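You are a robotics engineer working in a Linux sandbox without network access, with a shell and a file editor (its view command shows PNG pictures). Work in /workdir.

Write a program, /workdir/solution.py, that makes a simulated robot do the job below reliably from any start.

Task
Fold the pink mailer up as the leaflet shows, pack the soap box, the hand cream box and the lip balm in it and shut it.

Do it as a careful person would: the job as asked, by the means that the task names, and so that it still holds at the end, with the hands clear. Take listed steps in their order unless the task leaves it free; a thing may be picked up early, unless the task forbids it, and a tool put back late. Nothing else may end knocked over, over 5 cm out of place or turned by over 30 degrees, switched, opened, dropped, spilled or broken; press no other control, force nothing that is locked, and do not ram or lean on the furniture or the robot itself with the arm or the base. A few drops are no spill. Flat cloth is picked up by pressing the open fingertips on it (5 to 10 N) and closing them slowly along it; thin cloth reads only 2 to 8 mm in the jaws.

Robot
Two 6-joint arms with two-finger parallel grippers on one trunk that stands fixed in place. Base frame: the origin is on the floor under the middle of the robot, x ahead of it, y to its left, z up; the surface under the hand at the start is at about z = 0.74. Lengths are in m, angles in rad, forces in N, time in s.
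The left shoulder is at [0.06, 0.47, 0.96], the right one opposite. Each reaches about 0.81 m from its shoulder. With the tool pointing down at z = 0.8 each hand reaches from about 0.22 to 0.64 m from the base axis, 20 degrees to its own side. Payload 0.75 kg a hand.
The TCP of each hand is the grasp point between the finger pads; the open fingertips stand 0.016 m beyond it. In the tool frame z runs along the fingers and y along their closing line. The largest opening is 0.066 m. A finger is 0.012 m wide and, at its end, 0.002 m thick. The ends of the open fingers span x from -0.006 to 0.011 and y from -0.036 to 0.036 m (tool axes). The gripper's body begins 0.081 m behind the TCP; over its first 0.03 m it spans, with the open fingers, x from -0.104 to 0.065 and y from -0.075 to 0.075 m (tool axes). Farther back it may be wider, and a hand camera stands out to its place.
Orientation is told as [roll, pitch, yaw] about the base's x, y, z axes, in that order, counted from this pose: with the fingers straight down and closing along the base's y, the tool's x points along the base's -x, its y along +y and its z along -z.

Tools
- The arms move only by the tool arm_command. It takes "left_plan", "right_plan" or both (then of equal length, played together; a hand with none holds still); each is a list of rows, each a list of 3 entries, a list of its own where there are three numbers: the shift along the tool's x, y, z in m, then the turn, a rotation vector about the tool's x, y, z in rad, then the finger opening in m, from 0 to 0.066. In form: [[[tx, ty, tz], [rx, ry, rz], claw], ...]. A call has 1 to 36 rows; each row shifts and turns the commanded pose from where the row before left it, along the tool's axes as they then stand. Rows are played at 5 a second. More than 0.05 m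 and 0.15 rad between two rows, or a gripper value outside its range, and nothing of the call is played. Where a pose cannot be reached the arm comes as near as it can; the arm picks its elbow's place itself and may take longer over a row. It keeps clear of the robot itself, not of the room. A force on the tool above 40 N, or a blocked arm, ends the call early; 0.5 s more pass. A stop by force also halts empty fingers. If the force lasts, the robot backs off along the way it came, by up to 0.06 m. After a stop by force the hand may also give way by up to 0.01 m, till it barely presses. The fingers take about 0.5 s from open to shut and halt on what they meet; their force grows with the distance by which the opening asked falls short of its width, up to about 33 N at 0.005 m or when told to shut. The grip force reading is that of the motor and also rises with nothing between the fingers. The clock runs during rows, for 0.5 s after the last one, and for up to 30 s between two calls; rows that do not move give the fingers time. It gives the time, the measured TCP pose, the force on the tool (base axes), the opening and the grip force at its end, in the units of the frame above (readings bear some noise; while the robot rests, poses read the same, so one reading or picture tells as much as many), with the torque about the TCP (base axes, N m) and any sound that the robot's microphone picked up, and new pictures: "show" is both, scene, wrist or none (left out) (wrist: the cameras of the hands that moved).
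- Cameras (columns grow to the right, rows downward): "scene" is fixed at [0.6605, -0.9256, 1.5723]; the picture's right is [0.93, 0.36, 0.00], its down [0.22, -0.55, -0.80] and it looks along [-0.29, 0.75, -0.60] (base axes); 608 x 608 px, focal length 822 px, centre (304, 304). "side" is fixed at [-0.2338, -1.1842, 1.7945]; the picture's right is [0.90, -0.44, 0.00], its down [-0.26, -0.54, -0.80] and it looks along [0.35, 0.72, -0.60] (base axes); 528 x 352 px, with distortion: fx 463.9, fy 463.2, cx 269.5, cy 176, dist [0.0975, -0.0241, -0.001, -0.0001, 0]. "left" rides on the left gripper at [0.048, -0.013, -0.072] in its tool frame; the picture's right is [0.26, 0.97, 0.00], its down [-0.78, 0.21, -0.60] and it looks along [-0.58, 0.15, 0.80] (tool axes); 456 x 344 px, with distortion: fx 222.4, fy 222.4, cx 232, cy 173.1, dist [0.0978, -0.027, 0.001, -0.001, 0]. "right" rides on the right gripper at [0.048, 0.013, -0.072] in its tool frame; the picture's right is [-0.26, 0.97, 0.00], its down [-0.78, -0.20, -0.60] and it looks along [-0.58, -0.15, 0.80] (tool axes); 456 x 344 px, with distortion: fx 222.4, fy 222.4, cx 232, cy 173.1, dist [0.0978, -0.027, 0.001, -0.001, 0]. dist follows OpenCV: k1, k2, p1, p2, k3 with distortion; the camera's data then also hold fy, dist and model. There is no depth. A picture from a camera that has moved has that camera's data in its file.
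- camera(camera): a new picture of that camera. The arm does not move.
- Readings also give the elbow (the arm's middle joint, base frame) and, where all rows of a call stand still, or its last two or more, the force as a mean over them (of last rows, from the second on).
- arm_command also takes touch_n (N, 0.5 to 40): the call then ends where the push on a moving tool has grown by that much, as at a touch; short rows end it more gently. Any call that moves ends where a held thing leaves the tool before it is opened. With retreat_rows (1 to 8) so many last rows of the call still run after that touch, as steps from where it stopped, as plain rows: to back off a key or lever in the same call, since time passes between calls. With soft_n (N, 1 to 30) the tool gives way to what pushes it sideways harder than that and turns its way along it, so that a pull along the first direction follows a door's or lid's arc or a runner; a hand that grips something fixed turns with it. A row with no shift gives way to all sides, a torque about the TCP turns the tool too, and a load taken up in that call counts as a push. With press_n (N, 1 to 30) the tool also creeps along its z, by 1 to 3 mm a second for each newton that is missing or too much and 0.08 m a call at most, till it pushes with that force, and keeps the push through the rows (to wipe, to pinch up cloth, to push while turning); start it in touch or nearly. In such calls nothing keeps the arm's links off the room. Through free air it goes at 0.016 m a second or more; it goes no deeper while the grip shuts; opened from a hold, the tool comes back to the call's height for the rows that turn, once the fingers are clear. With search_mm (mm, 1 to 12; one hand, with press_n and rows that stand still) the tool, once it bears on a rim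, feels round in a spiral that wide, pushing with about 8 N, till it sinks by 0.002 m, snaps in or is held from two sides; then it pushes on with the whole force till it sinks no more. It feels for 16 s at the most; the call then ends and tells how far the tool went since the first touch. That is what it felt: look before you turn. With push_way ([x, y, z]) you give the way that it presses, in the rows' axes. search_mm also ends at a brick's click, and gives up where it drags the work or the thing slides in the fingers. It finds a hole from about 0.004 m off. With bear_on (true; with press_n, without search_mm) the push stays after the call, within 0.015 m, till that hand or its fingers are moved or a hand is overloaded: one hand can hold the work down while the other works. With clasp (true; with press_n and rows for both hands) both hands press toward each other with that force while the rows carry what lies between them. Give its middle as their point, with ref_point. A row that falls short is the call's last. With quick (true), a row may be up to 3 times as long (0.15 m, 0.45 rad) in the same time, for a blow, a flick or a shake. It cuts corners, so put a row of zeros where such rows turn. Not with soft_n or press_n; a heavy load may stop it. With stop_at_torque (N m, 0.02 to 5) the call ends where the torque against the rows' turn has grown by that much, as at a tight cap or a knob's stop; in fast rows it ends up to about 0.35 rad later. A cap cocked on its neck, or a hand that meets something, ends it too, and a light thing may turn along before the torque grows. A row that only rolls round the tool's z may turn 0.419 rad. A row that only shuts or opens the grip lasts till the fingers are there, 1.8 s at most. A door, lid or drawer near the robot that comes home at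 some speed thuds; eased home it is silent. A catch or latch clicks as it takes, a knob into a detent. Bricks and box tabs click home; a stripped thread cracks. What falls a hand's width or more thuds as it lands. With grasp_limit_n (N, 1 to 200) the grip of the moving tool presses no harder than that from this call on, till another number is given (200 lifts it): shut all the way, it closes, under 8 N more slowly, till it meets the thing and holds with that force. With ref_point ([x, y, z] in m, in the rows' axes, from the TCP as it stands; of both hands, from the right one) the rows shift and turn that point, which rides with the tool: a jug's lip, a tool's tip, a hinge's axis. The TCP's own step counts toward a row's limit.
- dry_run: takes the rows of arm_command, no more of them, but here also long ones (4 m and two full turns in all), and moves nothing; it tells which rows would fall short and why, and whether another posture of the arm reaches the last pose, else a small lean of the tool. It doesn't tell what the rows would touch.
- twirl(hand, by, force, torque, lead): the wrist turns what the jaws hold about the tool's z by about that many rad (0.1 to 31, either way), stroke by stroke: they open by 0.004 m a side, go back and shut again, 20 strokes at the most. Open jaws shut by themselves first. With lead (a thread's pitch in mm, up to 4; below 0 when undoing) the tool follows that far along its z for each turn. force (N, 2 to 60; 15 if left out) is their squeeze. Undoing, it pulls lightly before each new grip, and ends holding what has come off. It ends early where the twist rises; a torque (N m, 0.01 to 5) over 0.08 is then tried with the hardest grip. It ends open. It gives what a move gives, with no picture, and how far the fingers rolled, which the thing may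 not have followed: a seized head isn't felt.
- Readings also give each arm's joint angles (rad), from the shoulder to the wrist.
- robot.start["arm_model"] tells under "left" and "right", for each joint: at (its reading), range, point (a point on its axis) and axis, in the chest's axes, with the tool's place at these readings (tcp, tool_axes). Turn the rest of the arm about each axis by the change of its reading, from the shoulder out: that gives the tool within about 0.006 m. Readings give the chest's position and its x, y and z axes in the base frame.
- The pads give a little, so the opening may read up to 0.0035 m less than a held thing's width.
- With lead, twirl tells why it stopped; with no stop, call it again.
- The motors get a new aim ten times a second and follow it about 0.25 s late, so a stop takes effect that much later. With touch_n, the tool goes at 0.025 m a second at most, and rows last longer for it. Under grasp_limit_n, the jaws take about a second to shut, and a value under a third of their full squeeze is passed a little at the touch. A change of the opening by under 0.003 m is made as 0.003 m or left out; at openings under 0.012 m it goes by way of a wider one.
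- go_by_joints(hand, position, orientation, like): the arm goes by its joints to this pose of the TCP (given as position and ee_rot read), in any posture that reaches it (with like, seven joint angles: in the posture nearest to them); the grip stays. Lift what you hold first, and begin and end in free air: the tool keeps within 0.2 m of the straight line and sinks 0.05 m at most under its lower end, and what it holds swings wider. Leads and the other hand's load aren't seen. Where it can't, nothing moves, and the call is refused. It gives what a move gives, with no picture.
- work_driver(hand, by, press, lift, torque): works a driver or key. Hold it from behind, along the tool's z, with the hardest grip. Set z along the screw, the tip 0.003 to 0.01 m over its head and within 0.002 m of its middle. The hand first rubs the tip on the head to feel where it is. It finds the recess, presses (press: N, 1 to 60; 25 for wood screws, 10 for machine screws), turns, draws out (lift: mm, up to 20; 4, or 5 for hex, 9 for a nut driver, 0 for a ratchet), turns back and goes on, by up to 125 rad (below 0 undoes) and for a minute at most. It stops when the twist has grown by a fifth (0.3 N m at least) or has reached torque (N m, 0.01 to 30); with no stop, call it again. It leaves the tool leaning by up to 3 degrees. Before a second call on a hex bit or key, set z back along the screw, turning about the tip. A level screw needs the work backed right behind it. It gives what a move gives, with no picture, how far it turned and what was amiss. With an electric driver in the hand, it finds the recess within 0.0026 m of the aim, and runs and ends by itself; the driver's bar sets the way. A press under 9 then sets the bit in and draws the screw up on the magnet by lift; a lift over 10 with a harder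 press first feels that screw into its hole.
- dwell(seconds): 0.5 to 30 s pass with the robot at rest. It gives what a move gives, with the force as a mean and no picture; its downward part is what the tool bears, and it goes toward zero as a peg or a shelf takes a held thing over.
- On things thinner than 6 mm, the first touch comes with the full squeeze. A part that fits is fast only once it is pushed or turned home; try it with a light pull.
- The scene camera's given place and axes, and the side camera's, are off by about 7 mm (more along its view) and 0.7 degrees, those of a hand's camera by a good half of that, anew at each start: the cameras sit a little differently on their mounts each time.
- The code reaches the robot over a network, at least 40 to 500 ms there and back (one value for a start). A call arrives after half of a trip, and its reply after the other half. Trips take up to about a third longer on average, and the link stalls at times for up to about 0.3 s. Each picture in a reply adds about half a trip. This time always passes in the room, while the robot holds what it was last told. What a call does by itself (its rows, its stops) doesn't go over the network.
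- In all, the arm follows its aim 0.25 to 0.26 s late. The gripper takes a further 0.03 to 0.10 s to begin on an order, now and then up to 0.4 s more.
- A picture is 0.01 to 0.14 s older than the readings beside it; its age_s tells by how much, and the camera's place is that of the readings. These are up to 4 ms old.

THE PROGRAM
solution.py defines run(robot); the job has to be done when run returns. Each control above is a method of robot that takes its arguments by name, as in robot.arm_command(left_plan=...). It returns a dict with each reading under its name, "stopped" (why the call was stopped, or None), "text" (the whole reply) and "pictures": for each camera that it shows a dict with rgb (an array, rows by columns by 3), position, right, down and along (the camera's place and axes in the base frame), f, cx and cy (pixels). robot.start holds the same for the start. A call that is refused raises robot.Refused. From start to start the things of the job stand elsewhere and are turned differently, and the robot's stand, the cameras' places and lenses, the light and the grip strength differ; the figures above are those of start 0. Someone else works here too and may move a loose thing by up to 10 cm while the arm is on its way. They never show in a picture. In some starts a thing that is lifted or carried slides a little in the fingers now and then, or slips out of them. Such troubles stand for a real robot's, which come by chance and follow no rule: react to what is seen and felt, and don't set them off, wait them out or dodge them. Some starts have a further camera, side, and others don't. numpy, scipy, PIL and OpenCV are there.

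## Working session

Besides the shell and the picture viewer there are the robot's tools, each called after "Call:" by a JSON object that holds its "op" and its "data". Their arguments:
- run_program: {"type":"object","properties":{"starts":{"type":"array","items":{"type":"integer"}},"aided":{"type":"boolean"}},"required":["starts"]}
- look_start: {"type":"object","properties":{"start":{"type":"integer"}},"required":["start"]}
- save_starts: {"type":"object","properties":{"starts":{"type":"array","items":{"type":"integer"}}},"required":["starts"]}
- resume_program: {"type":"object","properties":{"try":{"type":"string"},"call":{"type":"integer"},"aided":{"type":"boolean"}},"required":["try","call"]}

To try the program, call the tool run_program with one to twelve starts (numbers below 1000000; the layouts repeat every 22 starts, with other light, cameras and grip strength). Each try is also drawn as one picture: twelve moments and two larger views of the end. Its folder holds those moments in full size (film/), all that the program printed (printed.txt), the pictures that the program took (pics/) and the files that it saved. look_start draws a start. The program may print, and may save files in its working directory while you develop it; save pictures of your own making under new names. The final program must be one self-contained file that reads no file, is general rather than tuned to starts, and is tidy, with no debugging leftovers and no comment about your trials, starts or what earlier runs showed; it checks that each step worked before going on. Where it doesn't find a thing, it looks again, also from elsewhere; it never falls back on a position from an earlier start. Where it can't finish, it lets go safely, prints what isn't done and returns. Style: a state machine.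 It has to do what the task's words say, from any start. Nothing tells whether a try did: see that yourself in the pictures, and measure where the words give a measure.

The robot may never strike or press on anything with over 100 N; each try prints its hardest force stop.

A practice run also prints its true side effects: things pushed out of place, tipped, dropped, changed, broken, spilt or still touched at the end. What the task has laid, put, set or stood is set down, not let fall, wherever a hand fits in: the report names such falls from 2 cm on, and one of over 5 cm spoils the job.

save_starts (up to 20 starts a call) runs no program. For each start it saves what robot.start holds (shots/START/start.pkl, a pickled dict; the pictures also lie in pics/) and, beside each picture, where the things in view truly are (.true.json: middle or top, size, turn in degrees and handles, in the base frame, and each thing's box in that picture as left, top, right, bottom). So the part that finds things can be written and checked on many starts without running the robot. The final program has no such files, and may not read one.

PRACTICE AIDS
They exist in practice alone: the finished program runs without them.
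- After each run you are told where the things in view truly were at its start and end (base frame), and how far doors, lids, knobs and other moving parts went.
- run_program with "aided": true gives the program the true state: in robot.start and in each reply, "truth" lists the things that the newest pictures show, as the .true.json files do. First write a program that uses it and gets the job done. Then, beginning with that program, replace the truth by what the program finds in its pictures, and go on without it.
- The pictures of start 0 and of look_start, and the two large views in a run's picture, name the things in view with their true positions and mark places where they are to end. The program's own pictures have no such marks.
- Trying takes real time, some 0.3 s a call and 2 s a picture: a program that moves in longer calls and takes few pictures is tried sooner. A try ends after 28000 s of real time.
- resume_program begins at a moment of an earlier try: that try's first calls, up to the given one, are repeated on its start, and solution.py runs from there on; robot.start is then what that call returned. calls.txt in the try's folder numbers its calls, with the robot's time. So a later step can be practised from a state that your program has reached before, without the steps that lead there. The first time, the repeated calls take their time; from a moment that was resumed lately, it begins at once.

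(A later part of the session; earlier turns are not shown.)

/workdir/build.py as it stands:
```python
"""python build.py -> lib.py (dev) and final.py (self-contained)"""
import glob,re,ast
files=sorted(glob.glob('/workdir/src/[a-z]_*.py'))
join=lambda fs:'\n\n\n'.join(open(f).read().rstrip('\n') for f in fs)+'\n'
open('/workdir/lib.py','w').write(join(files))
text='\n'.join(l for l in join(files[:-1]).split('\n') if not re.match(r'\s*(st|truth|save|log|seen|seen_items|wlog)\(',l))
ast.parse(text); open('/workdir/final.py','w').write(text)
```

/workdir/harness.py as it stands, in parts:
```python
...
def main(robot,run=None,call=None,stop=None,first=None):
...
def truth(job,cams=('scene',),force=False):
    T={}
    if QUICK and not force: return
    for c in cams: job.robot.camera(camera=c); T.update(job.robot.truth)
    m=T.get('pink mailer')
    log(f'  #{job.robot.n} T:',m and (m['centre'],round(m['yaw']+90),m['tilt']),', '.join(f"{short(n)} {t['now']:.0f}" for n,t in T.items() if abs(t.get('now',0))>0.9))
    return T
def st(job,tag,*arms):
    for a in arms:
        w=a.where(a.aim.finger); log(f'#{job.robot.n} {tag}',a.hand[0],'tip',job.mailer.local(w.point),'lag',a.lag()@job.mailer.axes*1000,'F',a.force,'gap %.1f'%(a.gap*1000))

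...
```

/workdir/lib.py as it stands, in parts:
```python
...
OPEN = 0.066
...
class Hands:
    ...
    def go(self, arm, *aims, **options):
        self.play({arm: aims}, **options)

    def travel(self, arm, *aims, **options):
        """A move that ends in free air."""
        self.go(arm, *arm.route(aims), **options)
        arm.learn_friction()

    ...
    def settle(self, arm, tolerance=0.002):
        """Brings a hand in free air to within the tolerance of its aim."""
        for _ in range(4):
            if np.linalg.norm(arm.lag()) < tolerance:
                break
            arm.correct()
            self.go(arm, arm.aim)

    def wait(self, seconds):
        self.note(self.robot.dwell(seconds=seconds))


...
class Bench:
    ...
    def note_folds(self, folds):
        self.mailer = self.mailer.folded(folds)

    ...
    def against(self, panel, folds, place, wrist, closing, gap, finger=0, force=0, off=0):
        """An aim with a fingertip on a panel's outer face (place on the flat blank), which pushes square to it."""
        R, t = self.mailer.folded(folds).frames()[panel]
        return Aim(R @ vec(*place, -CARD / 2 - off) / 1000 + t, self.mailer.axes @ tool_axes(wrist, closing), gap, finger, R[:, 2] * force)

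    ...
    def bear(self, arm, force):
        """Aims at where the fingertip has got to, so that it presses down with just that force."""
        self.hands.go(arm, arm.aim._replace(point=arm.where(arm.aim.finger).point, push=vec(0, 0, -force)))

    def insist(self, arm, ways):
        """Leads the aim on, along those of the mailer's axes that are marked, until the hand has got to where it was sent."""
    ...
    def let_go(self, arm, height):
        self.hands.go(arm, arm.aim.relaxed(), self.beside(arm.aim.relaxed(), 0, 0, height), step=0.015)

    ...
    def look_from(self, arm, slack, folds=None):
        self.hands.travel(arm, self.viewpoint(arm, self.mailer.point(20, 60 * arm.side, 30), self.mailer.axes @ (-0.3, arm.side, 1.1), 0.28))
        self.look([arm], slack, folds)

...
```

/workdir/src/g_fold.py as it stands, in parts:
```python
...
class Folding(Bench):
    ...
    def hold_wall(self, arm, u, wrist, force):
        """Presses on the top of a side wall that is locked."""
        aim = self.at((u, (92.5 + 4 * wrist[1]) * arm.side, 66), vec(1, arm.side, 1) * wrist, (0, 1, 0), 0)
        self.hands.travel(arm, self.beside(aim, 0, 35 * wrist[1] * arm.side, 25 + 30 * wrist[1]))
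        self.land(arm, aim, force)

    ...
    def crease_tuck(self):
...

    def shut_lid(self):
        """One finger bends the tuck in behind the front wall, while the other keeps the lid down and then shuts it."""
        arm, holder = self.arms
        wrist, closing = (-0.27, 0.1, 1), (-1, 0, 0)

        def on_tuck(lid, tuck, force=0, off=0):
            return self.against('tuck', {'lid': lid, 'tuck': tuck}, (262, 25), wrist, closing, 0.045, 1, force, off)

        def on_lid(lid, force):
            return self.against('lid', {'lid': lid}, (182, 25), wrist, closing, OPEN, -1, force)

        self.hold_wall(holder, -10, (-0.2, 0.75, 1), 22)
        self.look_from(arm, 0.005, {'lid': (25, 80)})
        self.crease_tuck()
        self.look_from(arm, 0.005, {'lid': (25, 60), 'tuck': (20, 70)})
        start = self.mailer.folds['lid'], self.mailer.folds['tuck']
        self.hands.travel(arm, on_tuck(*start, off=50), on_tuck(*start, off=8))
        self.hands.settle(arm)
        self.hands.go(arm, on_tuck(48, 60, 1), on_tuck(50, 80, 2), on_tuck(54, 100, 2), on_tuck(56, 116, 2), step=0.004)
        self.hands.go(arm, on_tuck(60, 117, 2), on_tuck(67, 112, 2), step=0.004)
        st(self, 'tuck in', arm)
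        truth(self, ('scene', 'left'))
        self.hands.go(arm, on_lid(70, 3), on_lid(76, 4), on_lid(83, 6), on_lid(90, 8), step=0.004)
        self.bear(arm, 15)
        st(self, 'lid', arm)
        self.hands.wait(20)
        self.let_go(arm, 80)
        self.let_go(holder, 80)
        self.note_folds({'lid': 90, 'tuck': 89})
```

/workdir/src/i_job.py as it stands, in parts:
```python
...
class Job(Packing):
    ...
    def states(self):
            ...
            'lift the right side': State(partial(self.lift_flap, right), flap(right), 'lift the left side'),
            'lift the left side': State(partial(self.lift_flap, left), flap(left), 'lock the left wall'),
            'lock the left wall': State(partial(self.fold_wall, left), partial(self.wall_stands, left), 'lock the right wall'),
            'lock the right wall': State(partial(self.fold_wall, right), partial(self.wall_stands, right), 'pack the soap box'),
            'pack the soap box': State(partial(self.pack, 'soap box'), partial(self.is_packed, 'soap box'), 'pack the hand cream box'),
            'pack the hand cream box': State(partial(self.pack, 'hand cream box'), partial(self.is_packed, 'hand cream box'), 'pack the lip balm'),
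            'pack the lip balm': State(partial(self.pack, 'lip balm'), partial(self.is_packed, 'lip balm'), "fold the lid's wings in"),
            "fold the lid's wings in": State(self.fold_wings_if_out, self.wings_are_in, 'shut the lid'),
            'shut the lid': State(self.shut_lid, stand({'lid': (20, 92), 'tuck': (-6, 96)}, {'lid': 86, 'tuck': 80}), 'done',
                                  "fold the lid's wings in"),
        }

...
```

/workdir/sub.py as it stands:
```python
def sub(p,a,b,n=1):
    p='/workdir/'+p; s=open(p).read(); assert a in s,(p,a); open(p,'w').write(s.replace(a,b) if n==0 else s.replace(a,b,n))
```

View /workdir/v/a.png

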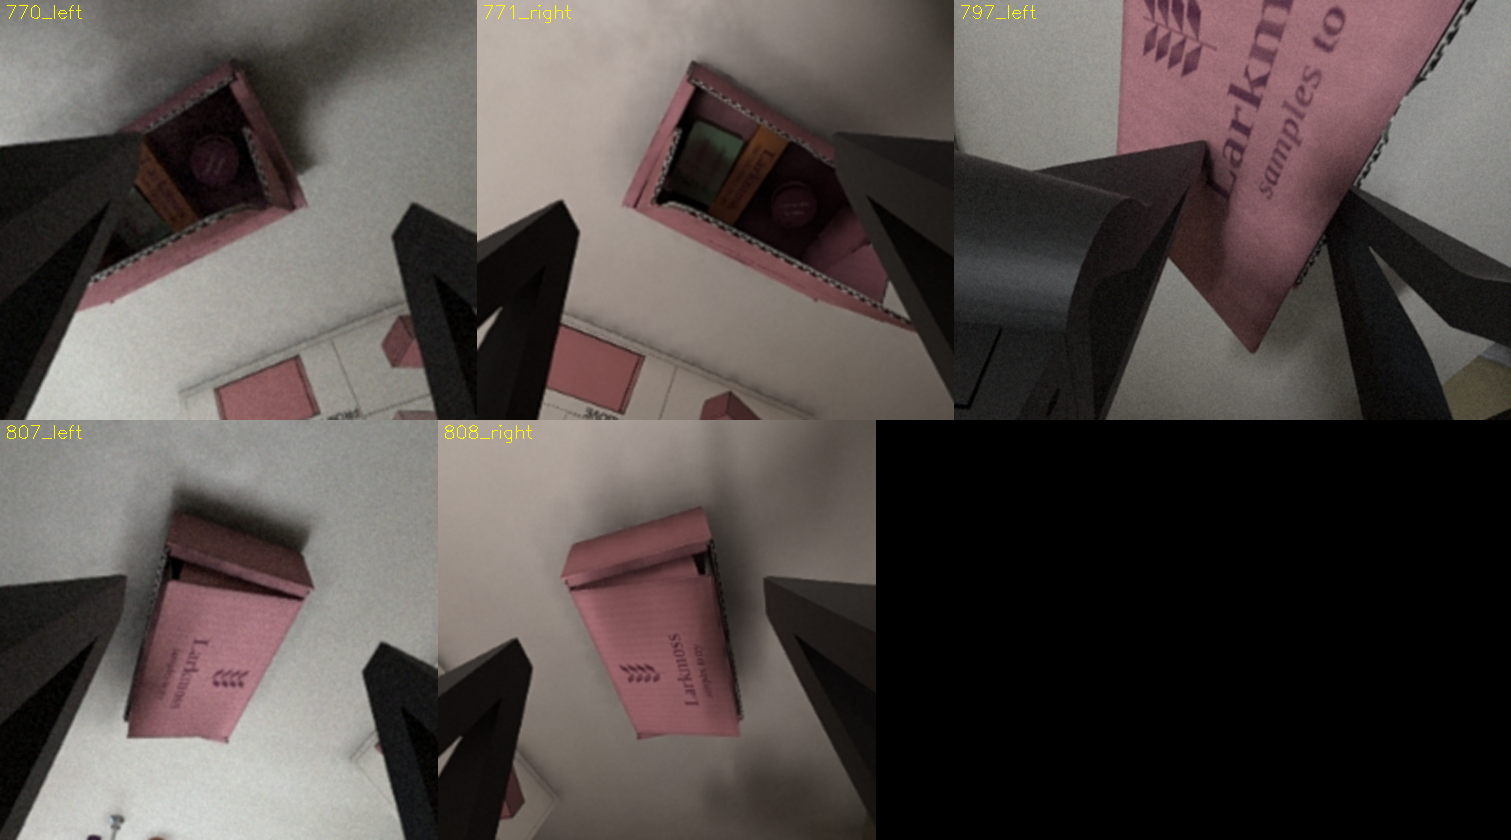

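```bash
cd /workdir && cat > e1.py <<'E'
from sub import sub
g='src/g_fold.py'
s=open(g).read()
a=s.index('    def shut_lid(self):')
s=s[:a]+'''    def on_lid(self, panel, lid, tuck, force=0, down=0, off=0):
        """The left hand as a fork: its near finger on the tuck, or its far one on the lid."""
        u, gap, finger = (262, 0.045, 1) if panel == 'tuck' else (182, OPEN, -1)
        aim = self.against(panel, {'lid': lid, 'tuck': tuck}, (u, 25), (-0.27, 0.1, 1), (-1, 0, 0), gap, finger, force, off)
        return aim._replace(push=aim.push - (0, 0, down))

    def tuck_in(self):
        """One finger bends the tuck in behind the front wall, while the other pushes the lid down."""
        arm, on_tuck = self.left, partial(self.on_lid, 'tuck')
        self.look_from(arm, 0.005, {'lid': (25, 70), 'tuck': (20, 80)})
        lid, tuck = self.mailer.folds['lid'], self.mailer.folds['tuck']
        self.hands.travel(arm, on_tuck(lid, tuck, off=50), on_tuck(lid, tuck, off=8))
        self.hands.settle(arm)
        self.hands.go(arm, on_tuck(48, 60, 1), on_tuck(50, 80, 2), on_tuck(54, 100, 2), on_tuck(56, 116, 2), step=0.004)
        self.hands.go(arm, on_tuck(60, 117, 2, 4), on_tuck(66, 113, 2, 8), step=0.004)
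        self.insist(arm, (0, 0, 1))
        st(self, 'tuck in', arm)
        truth(self, ('scene', 'left'))

    def shut_lid(self):
        (arm, holder), on_lid = self.arms, partial(self.on_lid, 'lid')
        self.hold_wall(holder, -10, (-0.2, 0.75, 1), 22)
        self.look_from(arm, 0.005, {'lid': (25, 90)})
        if self.mailer.folds['lid'] > 62 and self.mailer.folds['tuck'] > 82:
            self.hands.travel(arm, on_lid(self.mailer.folds['lid'], 90, off=40))
        else:
            self.crease_tuck()
            self.tuck_in()
        self.hands.go(arm, on_lid(76, 90, 7), on_lid(83, 90, 8), on_lid(90, 90, 10), step=0.004)
        self.insist(arm, (0, 0, 1))
        self.bear(arm, 15)
        st(self, 'lid', arm)
        self.hands.wait(20)
        self.let_go(arm, 80)
        self.let_go(holder, 80)
        self.note_folds({'lid': 90, 'tuck': 89})
'''
open(g,'w').write(s)
sub('src/i_job.py',"'tuck': (-6, 96)}","'tuck': (-6, 108)}")
E
python e1.py && python build.py && cat > solution.py <<'E'
import sys; sys.path.insert(0,'/workdir')
from harness import *
def run(robot):
    main(robot,stop=lambda j: j.tries[j.state]>=3)
E
```

```text
(no output)
```

Call:
{"op": "run_program", "data": {"starts": [16,18,2,13], "aided": true}}

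```text
start 16: the program ran to its end; ended at 1453 s after 799 calls; force stops 0; side effects: none; picture: runs/079_start16/film.png
truly, at the start (base frame, m): pink mailer middle [0.362, 0.064, 0.741], turned -126.0 degrees; soap box middle [0.346, -0.317, 0.748], turned -17.0 degrees; pink mailer inside top [0.365, 0.062, 0.743], turned -126.0 degrees; hand cream box middle [0.367, -0.205, 0.748], turned -19.0 degrees; lip balm middle [0.583, 0.257, 0.748], turned -178.0 degrees; pink mailer front wall middle [0.291, 0.116, 0.741], turned to 0.0 degrees (shut 90.0, open 0.0); pink mailer left front ear middle [0.363, 0.212, 0.741], turned to -0.0 degrees (shut 90.0, open 0.0); pink mailer left outer wall middle [0.439, 0.169, 0.741], turned to -0.0 degrees (shut 90.0, open 0.0); pink mailer right back ear middle [0.362, -0.084, 0.741], turned to 0.0 degrees (shut 90.0, open 0.0); pink mailer left wall top middle [0.459, 0.197, 0.741], turned to 0.0 degrees (shut 90.0, open 0.0); pink mailer right wall top middle [0.265, -0.069, 0.741], turned to 0.0 degrees (shut 90.0, open 0.0); pink mailer right inner wall middle [0.245, -0.097, 0.741], turned to 0.0 degrees (shut 90.0, open 0.0); pink mailer right outer wall middle [0.286, -0.041, 0.741], turned to -0.0 degrees (shut 90.0, open 0.0); pink mailer right lid wing middle [0.438, -0.128, 0.741], turned to 0.0 degrees (shut 90.0, open 0.0); pink mailer right front ear middle [0.222, 0.018, 0.741], turned to -0.0 degrees (shut 90.0, open 0.0); pink mailer back wall middle [0.433, 0.012, 0.741], turned to -0.0 degrees (shut 90.0, open 0.0)
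truly, at the end (base frame, m): soap box middle [0.63, -0.022, 0.774], turned 1.0 degrees; hand cream box middle [0.639, 0.02, 0.783], turned -179.0 degrees; caddy handle middle [0.375, -0.405, 0.812], turned 180.0 degrees; purple cap middle [0.345, -0.485, 0.754], turned 180.0 degrees; orange bottle middle [0.455, -0.465, 0.782], turned -90.0 degrees; pink mailer left lid wing middle [0.584, 0.119, 0.855], turned to 85.8 degrees (shut 90.0, open 0.0); pink mailer tuck flap middle [0.51, 0.029, 0.882], turned to 22.8 degrees (shut 90.0, open 0.0); green cap middle [0.345, -0.555, 0.754], turned 180.0 degrees; pink mailer left wall top middle [0.603, 0.126, 0.825], turned to 93.9 degrees (shut 90.0, open 0.0); pink mailer right lid wing middle [0.588, -0.058, 0.855], turned to 86.1 degrees (shut 90.0, open 0.0); pink mailer left outer wall middle [0.625, 0.13, 0.804], turned to 89.6 degrees (shut 90.0, open 0.0); pink mailer lid middle [0.591, 0.031, 0.877], turned to 33.2 degrees (shut 90.0, open 0.0); orange cap middle [0.345, -0.625, 0.754], turned 180.0 degrees; pink mailer right wall top middle [0.607, -0.064, 0.826], turned to 80.7 degrees (shut 90.0, open 0.0); green bottle middle [0.455, -0.615, 0.782], turned -90.0 degrees; pink mailer right outer wall middle [0.63, -0.067, 0.804], turned to 89.6 degrees (shut 90.0, open 0.0)
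truly, parts that move: pink mailer front wall turns from 90 (shut) to 0 (open) degrees: 0 at the start, 0 to 148.3 on the way, 89.5 at the end; pink mailer left front ear turns from 90 (shut) to 0 (open) degrees: -0 at the start, -27.8 to 147.1 on the way, 89.5 at the end; pink mailer left outer wall turns from 90 (shut) to 0 (open) degrees: -0 at the start, -2.3 to 90.4 on the way, 89.6 at the end; pink mailer right back ear turns from 90 (shut) to 0 (open) degrees: 0 at the start, -1.2 to 134.5 on the way, 89.5 at the end; pink mailer left wall top turns from 90 (shut) to 0 (open) degrees: 0 at the start, -0.1 to 99.4 on the way, 93.9 at the end; pink mailer right wall top turns from 90 (shut) to 0 (open) degrees: 0 at the start, 0 to 99 on the way, 80.7 at the end; pink mailer right inner wall turns from 90 (shut) to 0 (open) degrees: 0 at the start, -0.1 to 104.3 on the way, 98.5 at the end; pink mailer right outer wall turns from 90 (shut) to 0 (open) degrees: -0 at the start, -0 to 90.4 on the way, 89.6 at the end
shut the lid: the mailer is not seen where it was
shut the lid: the mailer is not seen where it was
shut the lid: the mailer is not seen where it was
fold the lid's wings in: the mailer is not seen where it was

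start 18: the program ran to its end; ended at 594 s after 336 calls; force stops 0; side effects: none; picture: runs/079_start18/film.png
truly, at the start (base frame, m): pink mailer middle [0.243, -0.075, 0.741], turned -98.0 degrees; soap box middle [0.47, -0.339, 0.748], turned -57.0 degrees; pink mailer inside top [0.247, -0.075, 0.743], turned -98.0 degrees; hand cream box middle [0.363, -0.316, 0.748], turned 87.0 degrees; lip balm middle [0.424, 0.204, 0.748], turned -38.0 degrees; caddy handle middle [0.325, -0.455, 0.812], turned -180.0 degrees; pink mailer left back ear middle [0.345, 0.033, 0.741], turned to 0.0 degrees (shut 90.0, open 0.0); orange bottle middle [0.405, -0.515, 0.782], turned -90.0 degrees; pink mailer left lid wing middle [0.431, 0.012, 0.741], turned to 0.0 degrees (shut 90.0, open 0.0); pink mailer left outer wall middle [0.26, 0.054, 0.741], turned to -0.0 degrees (shut 90.0, open 0.0); pink mailer left wall top middle [0.265, 0.089, 0.741], turned to 0.0 degrees (shut 90.0, open 0.0); pink mailer back wall middle [0.331, -0.086, 0.741], turned to -0.0 degrees (shut 90.0, open 0.0); pink mailer left inner wall middle [0.27, 0.123, 0.741], turned to 0.0 degrees (shut 90.0, open 0.0); pink mailer right lid wing middle [0.402, -0.207, 0.741], turned to 0.0 degrees (shut 90.0, open 0.0); pink mailer lid middle [0.416, -0.098, 0.741], turned to -0.0 degrees (shut 90.0, open 0.0); pink mailer left front ear middle [0.173, 0.055, 0.741], turned to -0.0 degrees (shut 90.0, open 0.0)
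truly, at the end (base frame, m): pink mailer middle [0.386, 0.013, 0.742], turned -86.0 degrees; soap box middle [0.47, -0.339, 0.748], turned -57.0 degrees; pink mailer inside top [0.39, 0.013, 0.743], turned -86.0 degrees; hand cream box middle [0.363, -0.316, 0.748], turned 87.0 degrees; lip balm middle [0.486, 0.316, 0.748], turned -38.0 degrees; pink mailer left lid wing middle [0.491, 0.13, 0.846], turned to 8.9 degrees (shut 90.0, open 0.0); pink mailer right lid wing middle [0.508, -0.09, 0.844], turned to 0.7 degrees (shut 90.0, open 0.0); pink mailer left back ear middle [0.449, 0.137, 0.768], turned to -1.0 degrees (shut 90.0, open 0.0); pink mailer right back ear middle [0.464, -0.102, 0.768], turned to -1.0 degrees (shut 90.0, open 0.0); pink mailer right wall top middle [0.397, -0.151, 0.742], turned to 0.3 degrees (shut 90.0, open 0.0); pink mailer right inner wall middle [0.399, -0.186, 0.742], turned to -0.0 degrees (shut 90.0, open 0.0); pink mailer right outer wall middle [0.395, -0.117, 0.742], turned to -0.0 degrees (shut 90.0, open 0.0); pink mailer left wall top middle [0.376, 0.178, 0.742], turned to 0.1 degrees (shut 90.0, open 0.0); pink mailer left outer wall middle [0.378, 0.143, 0.742], turned to 0.0 degrees (shut 90.0, open 0.0); pink mailer left inner wall middle [0.374, 0.212, 0.742], turned to -0.1 degrees (shut 90.0, open 0.0); pink mailer lid middle [0.501, 0.02, 0.844], turned to -7.0 degrees (shut 90.0, open 0.0)
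truly, parts that move: pink mailer left back ear turns from 90 (shut) to 0 (open) degrees: 0 at the start, -7.1 to 0 on the way, -1 at the end; pink mailer left lid wing turns from 90 (shut) to 0 (open) degrees: 0 at the start, -1.9 to 61.1 on the way, 8.9 at the end; pink mailer left outer wall turns from 90 (shut) to 0 (open) degrees: -0 at the start, -0 to 0.1 on the way, 0 at the end; pink mailer left wall top turns from 90 (shut) to 0 (open) degrees: 0 at the start, 0 to 0.2 on the way, 0.1 at the end; pink mailer back wall turns from 90 (shut) to 0 (open) degrees: -0 at the start, -0 to 115.5 on the way, 63.5 at the end; pink mailer left inner wall turns from 90 (shut) to 0 (open) degrees: 0 at the start, -0.1 to 0 on the way, -0.1 at the end; pink mailer right lid wing turns from 90 (shut) to 0 (open) degrees: 0 at the start, 0 to 0.7 on the way, 0.7 at the end; pink mailer lid turns from 90 (shut) to 0 (open) degrees: -0 at the start, -20 to 11.2 on the way, -7 at the end
fold the front wall: a hand cannot get there
fold the front wall: a hand cannot get there
fold the front wall: a hand cannot get there

start 2: the program ran to its end; ended at 1288 s after 725 calls; force stops 0; side effects: none; picture: runs/079_start2/film.png
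truly, at the start (base frame, m): pink mailer middle [0.277, 0.09, 0.741], turned -119.0 degrees; soap box middle [0.502, -0.235, 0.748], turned 113.0 degrees; pink mailer inside top [0.281, 0.088, 0.743], turned -119.0 degrees; hand cream box middle [0.36, -0.227, 0.748], turned -76.0 degrees; lip balm middle [0.374, 0.407, 0.748], turned 75.0 degrees; pink mailer right lid wing middle [0.375, -0.092, 0.741], turned to 0.0 degrees (shut 90.0, open 0.0); pink mailer right back ear middle [0.294, -0.057, 0.741], turned to 0.0 degrees (shut 90.0, open 0.0); caddy handle middle [0.325, -0.355, 0.812], turned -180.0 degrees; pink mailer right wall top middle [0.196, -0.054, 0.741], turned to 0.0 degrees (shut 90.0, open 0.0); pink mailer right inner wall middle [0.18, -0.084, 0.741], turned to 0.0 degrees (shut 90.0, open 0.0); pink mailer right outer wall middle [0.213, -0.023, 0.741], turned to -0.0 degrees (shut 90.0, open 0.0); pink mailer lid middle [0.429, 0.005, 0.741], turned to -0.0 degrees (shut 90.0, open 0.0); pink mailer back wall middle [0.354, 0.047, 0.741], turned to -0.0 degrees (shut 90.0, open 0.0); pink mailer front wall middle [0.201, 0.133, 0.741], turned to 0.0 degrees (shut 90.0, open 0.0); pink mailer tuck flap middle [0.501, -0.036, 0.741], turned to -0.0 degrees (shut 90.0, open 0.0); pink mailer left outer wall middle [0.341, 0.203, 0.741], turned to -0.0 degrees (shut 90.0, open 0.0)
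truly, at the end (base frame, m): caddy handle middle [0.325, -0.355, 0.812], turned -180.0 degrees; orange bottle middle [0.405, -0.415, 0.782], turned -90.0 degrees; purple cap middle [0.295, -0.435, 0.754], turned -180.0 degrees; pink mailer left wall top middle [0.393, 0.115, 0.804], turned to 92.5 degrees (shut 90.0, open 0.0); pink mailer left outer wall middle [0.393, 0.119, 0.773], turned to 89.6 degrees (shut 90.0, open 0.0); purple bottle middle [0.405, -0.49, 0.782], turned -90.0 degrees; pink mailer left lid wing middle [0.395, 0.108, 0.779], turned to 89.0 degrees (shut 90.0, open 0.0); pink mailer left inner wall middle [0.394, 0.111, 0.773], turned to 86.8 degrees (shut 90.0, open 0.0); pink mailer right wall top middle [0.397, -0.075, 0.805], turned to 81.4 degrees (shut 90.0, open 0.0); green cap middle [0.295, -0.505, 0.754], turned -180.0 degrees; pink mailer right outer wall middle [0.397, -0.078, 0.773], turned to 89.7 degrees (shut 90.0, open 0.0); pink mailer right inner wall middle [0.397, -0.072, 0.775], turned to 98.9 degrees (shut 90.0, open 0.0); pink mailer right lid wing middle [0.398, -0.068, 0.779], turned to 87.9 degrees (shut 90.0, open 0.0); pink mailer lid middle [0.396, 0.02, 0.802], turned to 91.5 degrees (shut 90.0, open 0.0); green bottle middle [0.405, -0.565, 0.782], turned -90.0 degrees; pink mailer front wall middle [0.338, 0.019, 0.773], turned to 89.4 degrees (shut 90.0, open 0.0)
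truly, parts that move: pink mailer right lid wing turns from 90 (shut) to 0 (open) degrees: 0 at the start, 0 to 91.9 on the way, 87.9 at the end; pink mailer right back ear turns from 90 (shut) to 0 (open) degrees: 0 at the start, -2.2 to 122.7 on the way, 89.5 at the end; pink mailer right wall top turns from 90 (shut) to 0 (open) degrees: 0 at the start, -0.7 to 81.4 on the way, 81.4 at the end; pink mailer right inner wall turns from 90 (shut) to 0 (open) degrees: 0 at the start, 0 to 110.2 on the way, 98.9 at the end; pink mailer right outer wall turns from 90 (shut) to 0 (open) degrees: -0 at the start, -0 to 90.4 on the way, 89.7 at the end; pink mailer lid turns from 90 (shut) to 0 (open) degrees: -0 at the start, -26.6 to 91.5 on the way, 91.5 at the end; pink mailer back wall turns from 90 (shut) to 0 (open) degrees: -0 at the start, -0 to 120 on the way, 90.9 at the end; pink mailer front wall turns from 90 (shut) to 0 (open) degrees: 0 at the start, 0 to 148.2 on the way, 89.4 at the end

start 13: the program ran to its end; ended at 1159 s after 667 calls; force stops 1, the hardest at 40 N; side effects: none; picture: runs/079_start13/film.png
truly, at the start (base frame, m): pink mailer middle [0.379, 0.022, 0.741], turned -60.0 degrees; soap box middle [0.562, -0.22, 0.748], turned -130.0 degrees; pink mailer inside top [0.382, 0.024, 0.743], turned -60.0 degrees; hand cream box middle [0.468, -0.358, 0.748], turned -145.0 degrees; lip balm middle [0.529, 0.377, 0.748], turned 86.0 degrees; caddy handle middle [0.375, -0.405, 0.812], turned 180.0 degrees; pink mailer left outer wall middle [0.314, 0.135, 0.741], turned to -0.0 degrees (shut 90.0, open 0.0); pink mailer left wall top middle [0.297, 0.165, 0.741], turned to 0.0 degrees (shut 90.0, open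 0.0); pink mailer right inner wall middle [0.478, -0.151, 0.741], turned to 0.0 degrees (shut 90.0, open 0.0); pink mailer left back ear middle [0.394, 0.169, 0.741], turned to 0.0 degrees (shut 90.0, open 0.0); pink mailer left front ear middle [0.244, 0.083, 0.741], turned to -0.0 degrees (shut 90.0, open 0.0); pink mailer right wall top middle [0.461, -0.121, 0.741], turned to 0.0 degrees (shut 90.0, open 0.0); pink mailer right front ear middle [0.363, -0.125, 0.741], turned to -0.0 degrees (shut 90.0, open 0.0); pink mailer left inner wall middle [0.28, 0.195, 0.741], turned to 0.0 degrees (shut 90.0, open 0.0); pink mailer right outer wall middle [0.444, -0.091, 0.741], turned to -0.0 degrees (shut 90.0, open 0.0); pink mailer back wall middle [0.455, 0.066, 0.741], turned to -0.0 degrees (shut 90.0, open 0.0)
truly, at the end (base frame, m): pink mailer middle [0.4, 0.021, 0.741], turned -89.0 degrees; soap box middle [0.378, -0.105, 0.748], turned -178.0 degrees; pink mailer inside top [0.404, 0.021, 0.743], turned -89.0 degrees; hand cream box middle [0.468, -0.358, 0.748], turned -145.0 degrees; lip balm middle [0.529, 0.377, 0.748], turned 86.0 degrees; pink mailer right lid wing middle [0.466, -0.089, 0.859], turned to 1.0 degrees (shut 90.0, open 0.0); pink mailer left lid wing middle [0.461, 0.131, 0.86], turned to 9.4 degrees (shut 90.0, open 0.0); pink mailer tuck flap middle [0.478, 0.021, 0.941], turned to 0.0 degrees (shut 90.0, open 0.0); pink mailer right wall top middle [0.401, -0.075, 0.805], turned to 80.8 degrees (shut 90.0, open 0.0); pink mailer left wall top middle [0.399, 0.116, 0.804], turned to 93.3 degrees (shut 90.0, open 0.0); pink mailer lid middle [0.465, 0.021, 0.859], turned to -8.2 degrees (shut 90.0, open 0.0); pink mailer right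 outer wall middle [0.401, -0.078, 0.773], turned to 89.6 degrees (shut 90.0, open 0.0); pink mailer right inner wall middle [0.4, -0.071, 0.775], turned to 98.4 degrees (shut 90.0, open 0.0); pink mailer right front ear middle [0.369, -0.075, 0.772], turned to 89.5 degrees (shut 90.0, open 0.0); pink mailer left outer wall middle [0.399, 0.119, 0.773], turned to 89.6 degrees (shut 90.0, open 0.0); pink mailer right back ear middle [0.432, -0.074, 0.772], turned to 89.5 degrees (shut 90.0, open 0.0)
truly, parts that move: pink mailer left outer wall turns from 90 (shut) to 0 (open) degrees: -0 at the start, -3.8 to 90.4 on the way, 89.6 at the end; pink mailer left wall top turns from 90 (shut) to 0 (open) degrees: 0 at the start, 0 to 98.6 on the way, 93.3 at the end; pink mailer right inner wall turns from 90 (shut) to 0 (open) degrees: 0 at the start, -0.1 to 104.3 on the way, 98.4 at the end; pink mailer left back ear turns from 90 (shut) to 0 (open) degrees: 0 at the start, -6.7 to 119.5 on the way, 89.5 at the end; pink mailer left front ear turns from 90 (shut) to 0 (open) degrees: -0 at the start, -22 to 145.4 on the way, 89.5 at the end; pink mailer right wall top turns from 90 (shut) to 0 (open) degrees: 0 at the start, 0 to 98.3 on the way, 80.8 at the end; pink mailer right front ear turns from 90 (shut) to 0 (open) degrees: -0 at the start, -22 to 145.6 on the way, 89.5 at the end; pink mailer left inner wall turns from 90 (shut) to 0 (open) degrees: 0 at the start, 0 to 107.1 on the way, 86 at the end
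lock the right wall: a fingertip found nothing to press on
lock the right wall: stopped in row 6 (right hand): the force on the tool passed its limit at 40 N (the readings are from after the stop); the commanded pose is now the measured one
pack the soap box: stopped in row 19 (right hand): the held thing left the tool; the commanded pose is now the measured one
pack the soap box: the soap box is not in sight
pack the soap box: the soap box is not in sight
```

```bash
cd /workdir && ls && wc -l src/*.py && python sm.py 079
```

```text
__pycache__
build.py
clear.py
dev.py
dry.py
e1.py
exp.py
final.py
geo.py
harness.py
last.sh
lay.py
lg.sh
lib.py
lib_069.py
lv.sh
mont.py
pics
runs
shots
sm.py
solution.py
src
src_069
start0
sub.py
t1.py
t10.py
t11.py
t12.py
t13.py
t14.py
t15.py
t16.py
t17.py
t2.py
t20.py
t21.py
t22.py
t23.py
t24.py
t3.py
t4.py
t5.py
t6.py
t7.py
t8.py
t9.py
v
viz.py
   46 src/a_head.py
  134 src/b_model.py
  302 src/c_vision.py
  295 src/d_arm.py
  114 src/e_eyes.py
  173 src/f_bench.py
  472 src/g_fold.py
  174 src/h_pack.py
  142 src/i_job.py
    1 src/z_dev.py
 1853 total
079_start13 flapR@308 flapR@333#1 wallR@443['MISHAP a fingertip found nothing to press on'] wallR@482#1['STOP stopped in row 6 (right hand): the force on', 'MISHAP stopped in row 6 (right hand): the force '] wallR@522#2 soap@581['MISHAP stopped in row 19 (right hand): the held ', 'STOP stopped in row 10 (right hand): the force o', 'thud'] soap@618#1['MISHAP the soap box is not in sight'] soap@642#2['MISHAP the soap box is not in sight'] soap@666#3 | HALT
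079_start16 wing@117 wing@143#1 flapR@373 flapR@404#1 shut@713['MISHAP the mailer is not seen where it was'] wings@748#1 shut@754#1['MISHAP the mailer is not seen where it was', 'MISHAP the mailer is not seen where it was'] wings@790#2['MISHAP the mailer is not seen where it was'] wings@798#3 | HALT
079_start18 front@222['MISHAP a hand cannot get there'] front@275#1['MISHAP a hand cannot get there'] front@306#2['MISHAP a hand cannot get there'] front@335#3 | HALT
079_start2 flapR@343 flapR@370#1 shut@681 | END done
```

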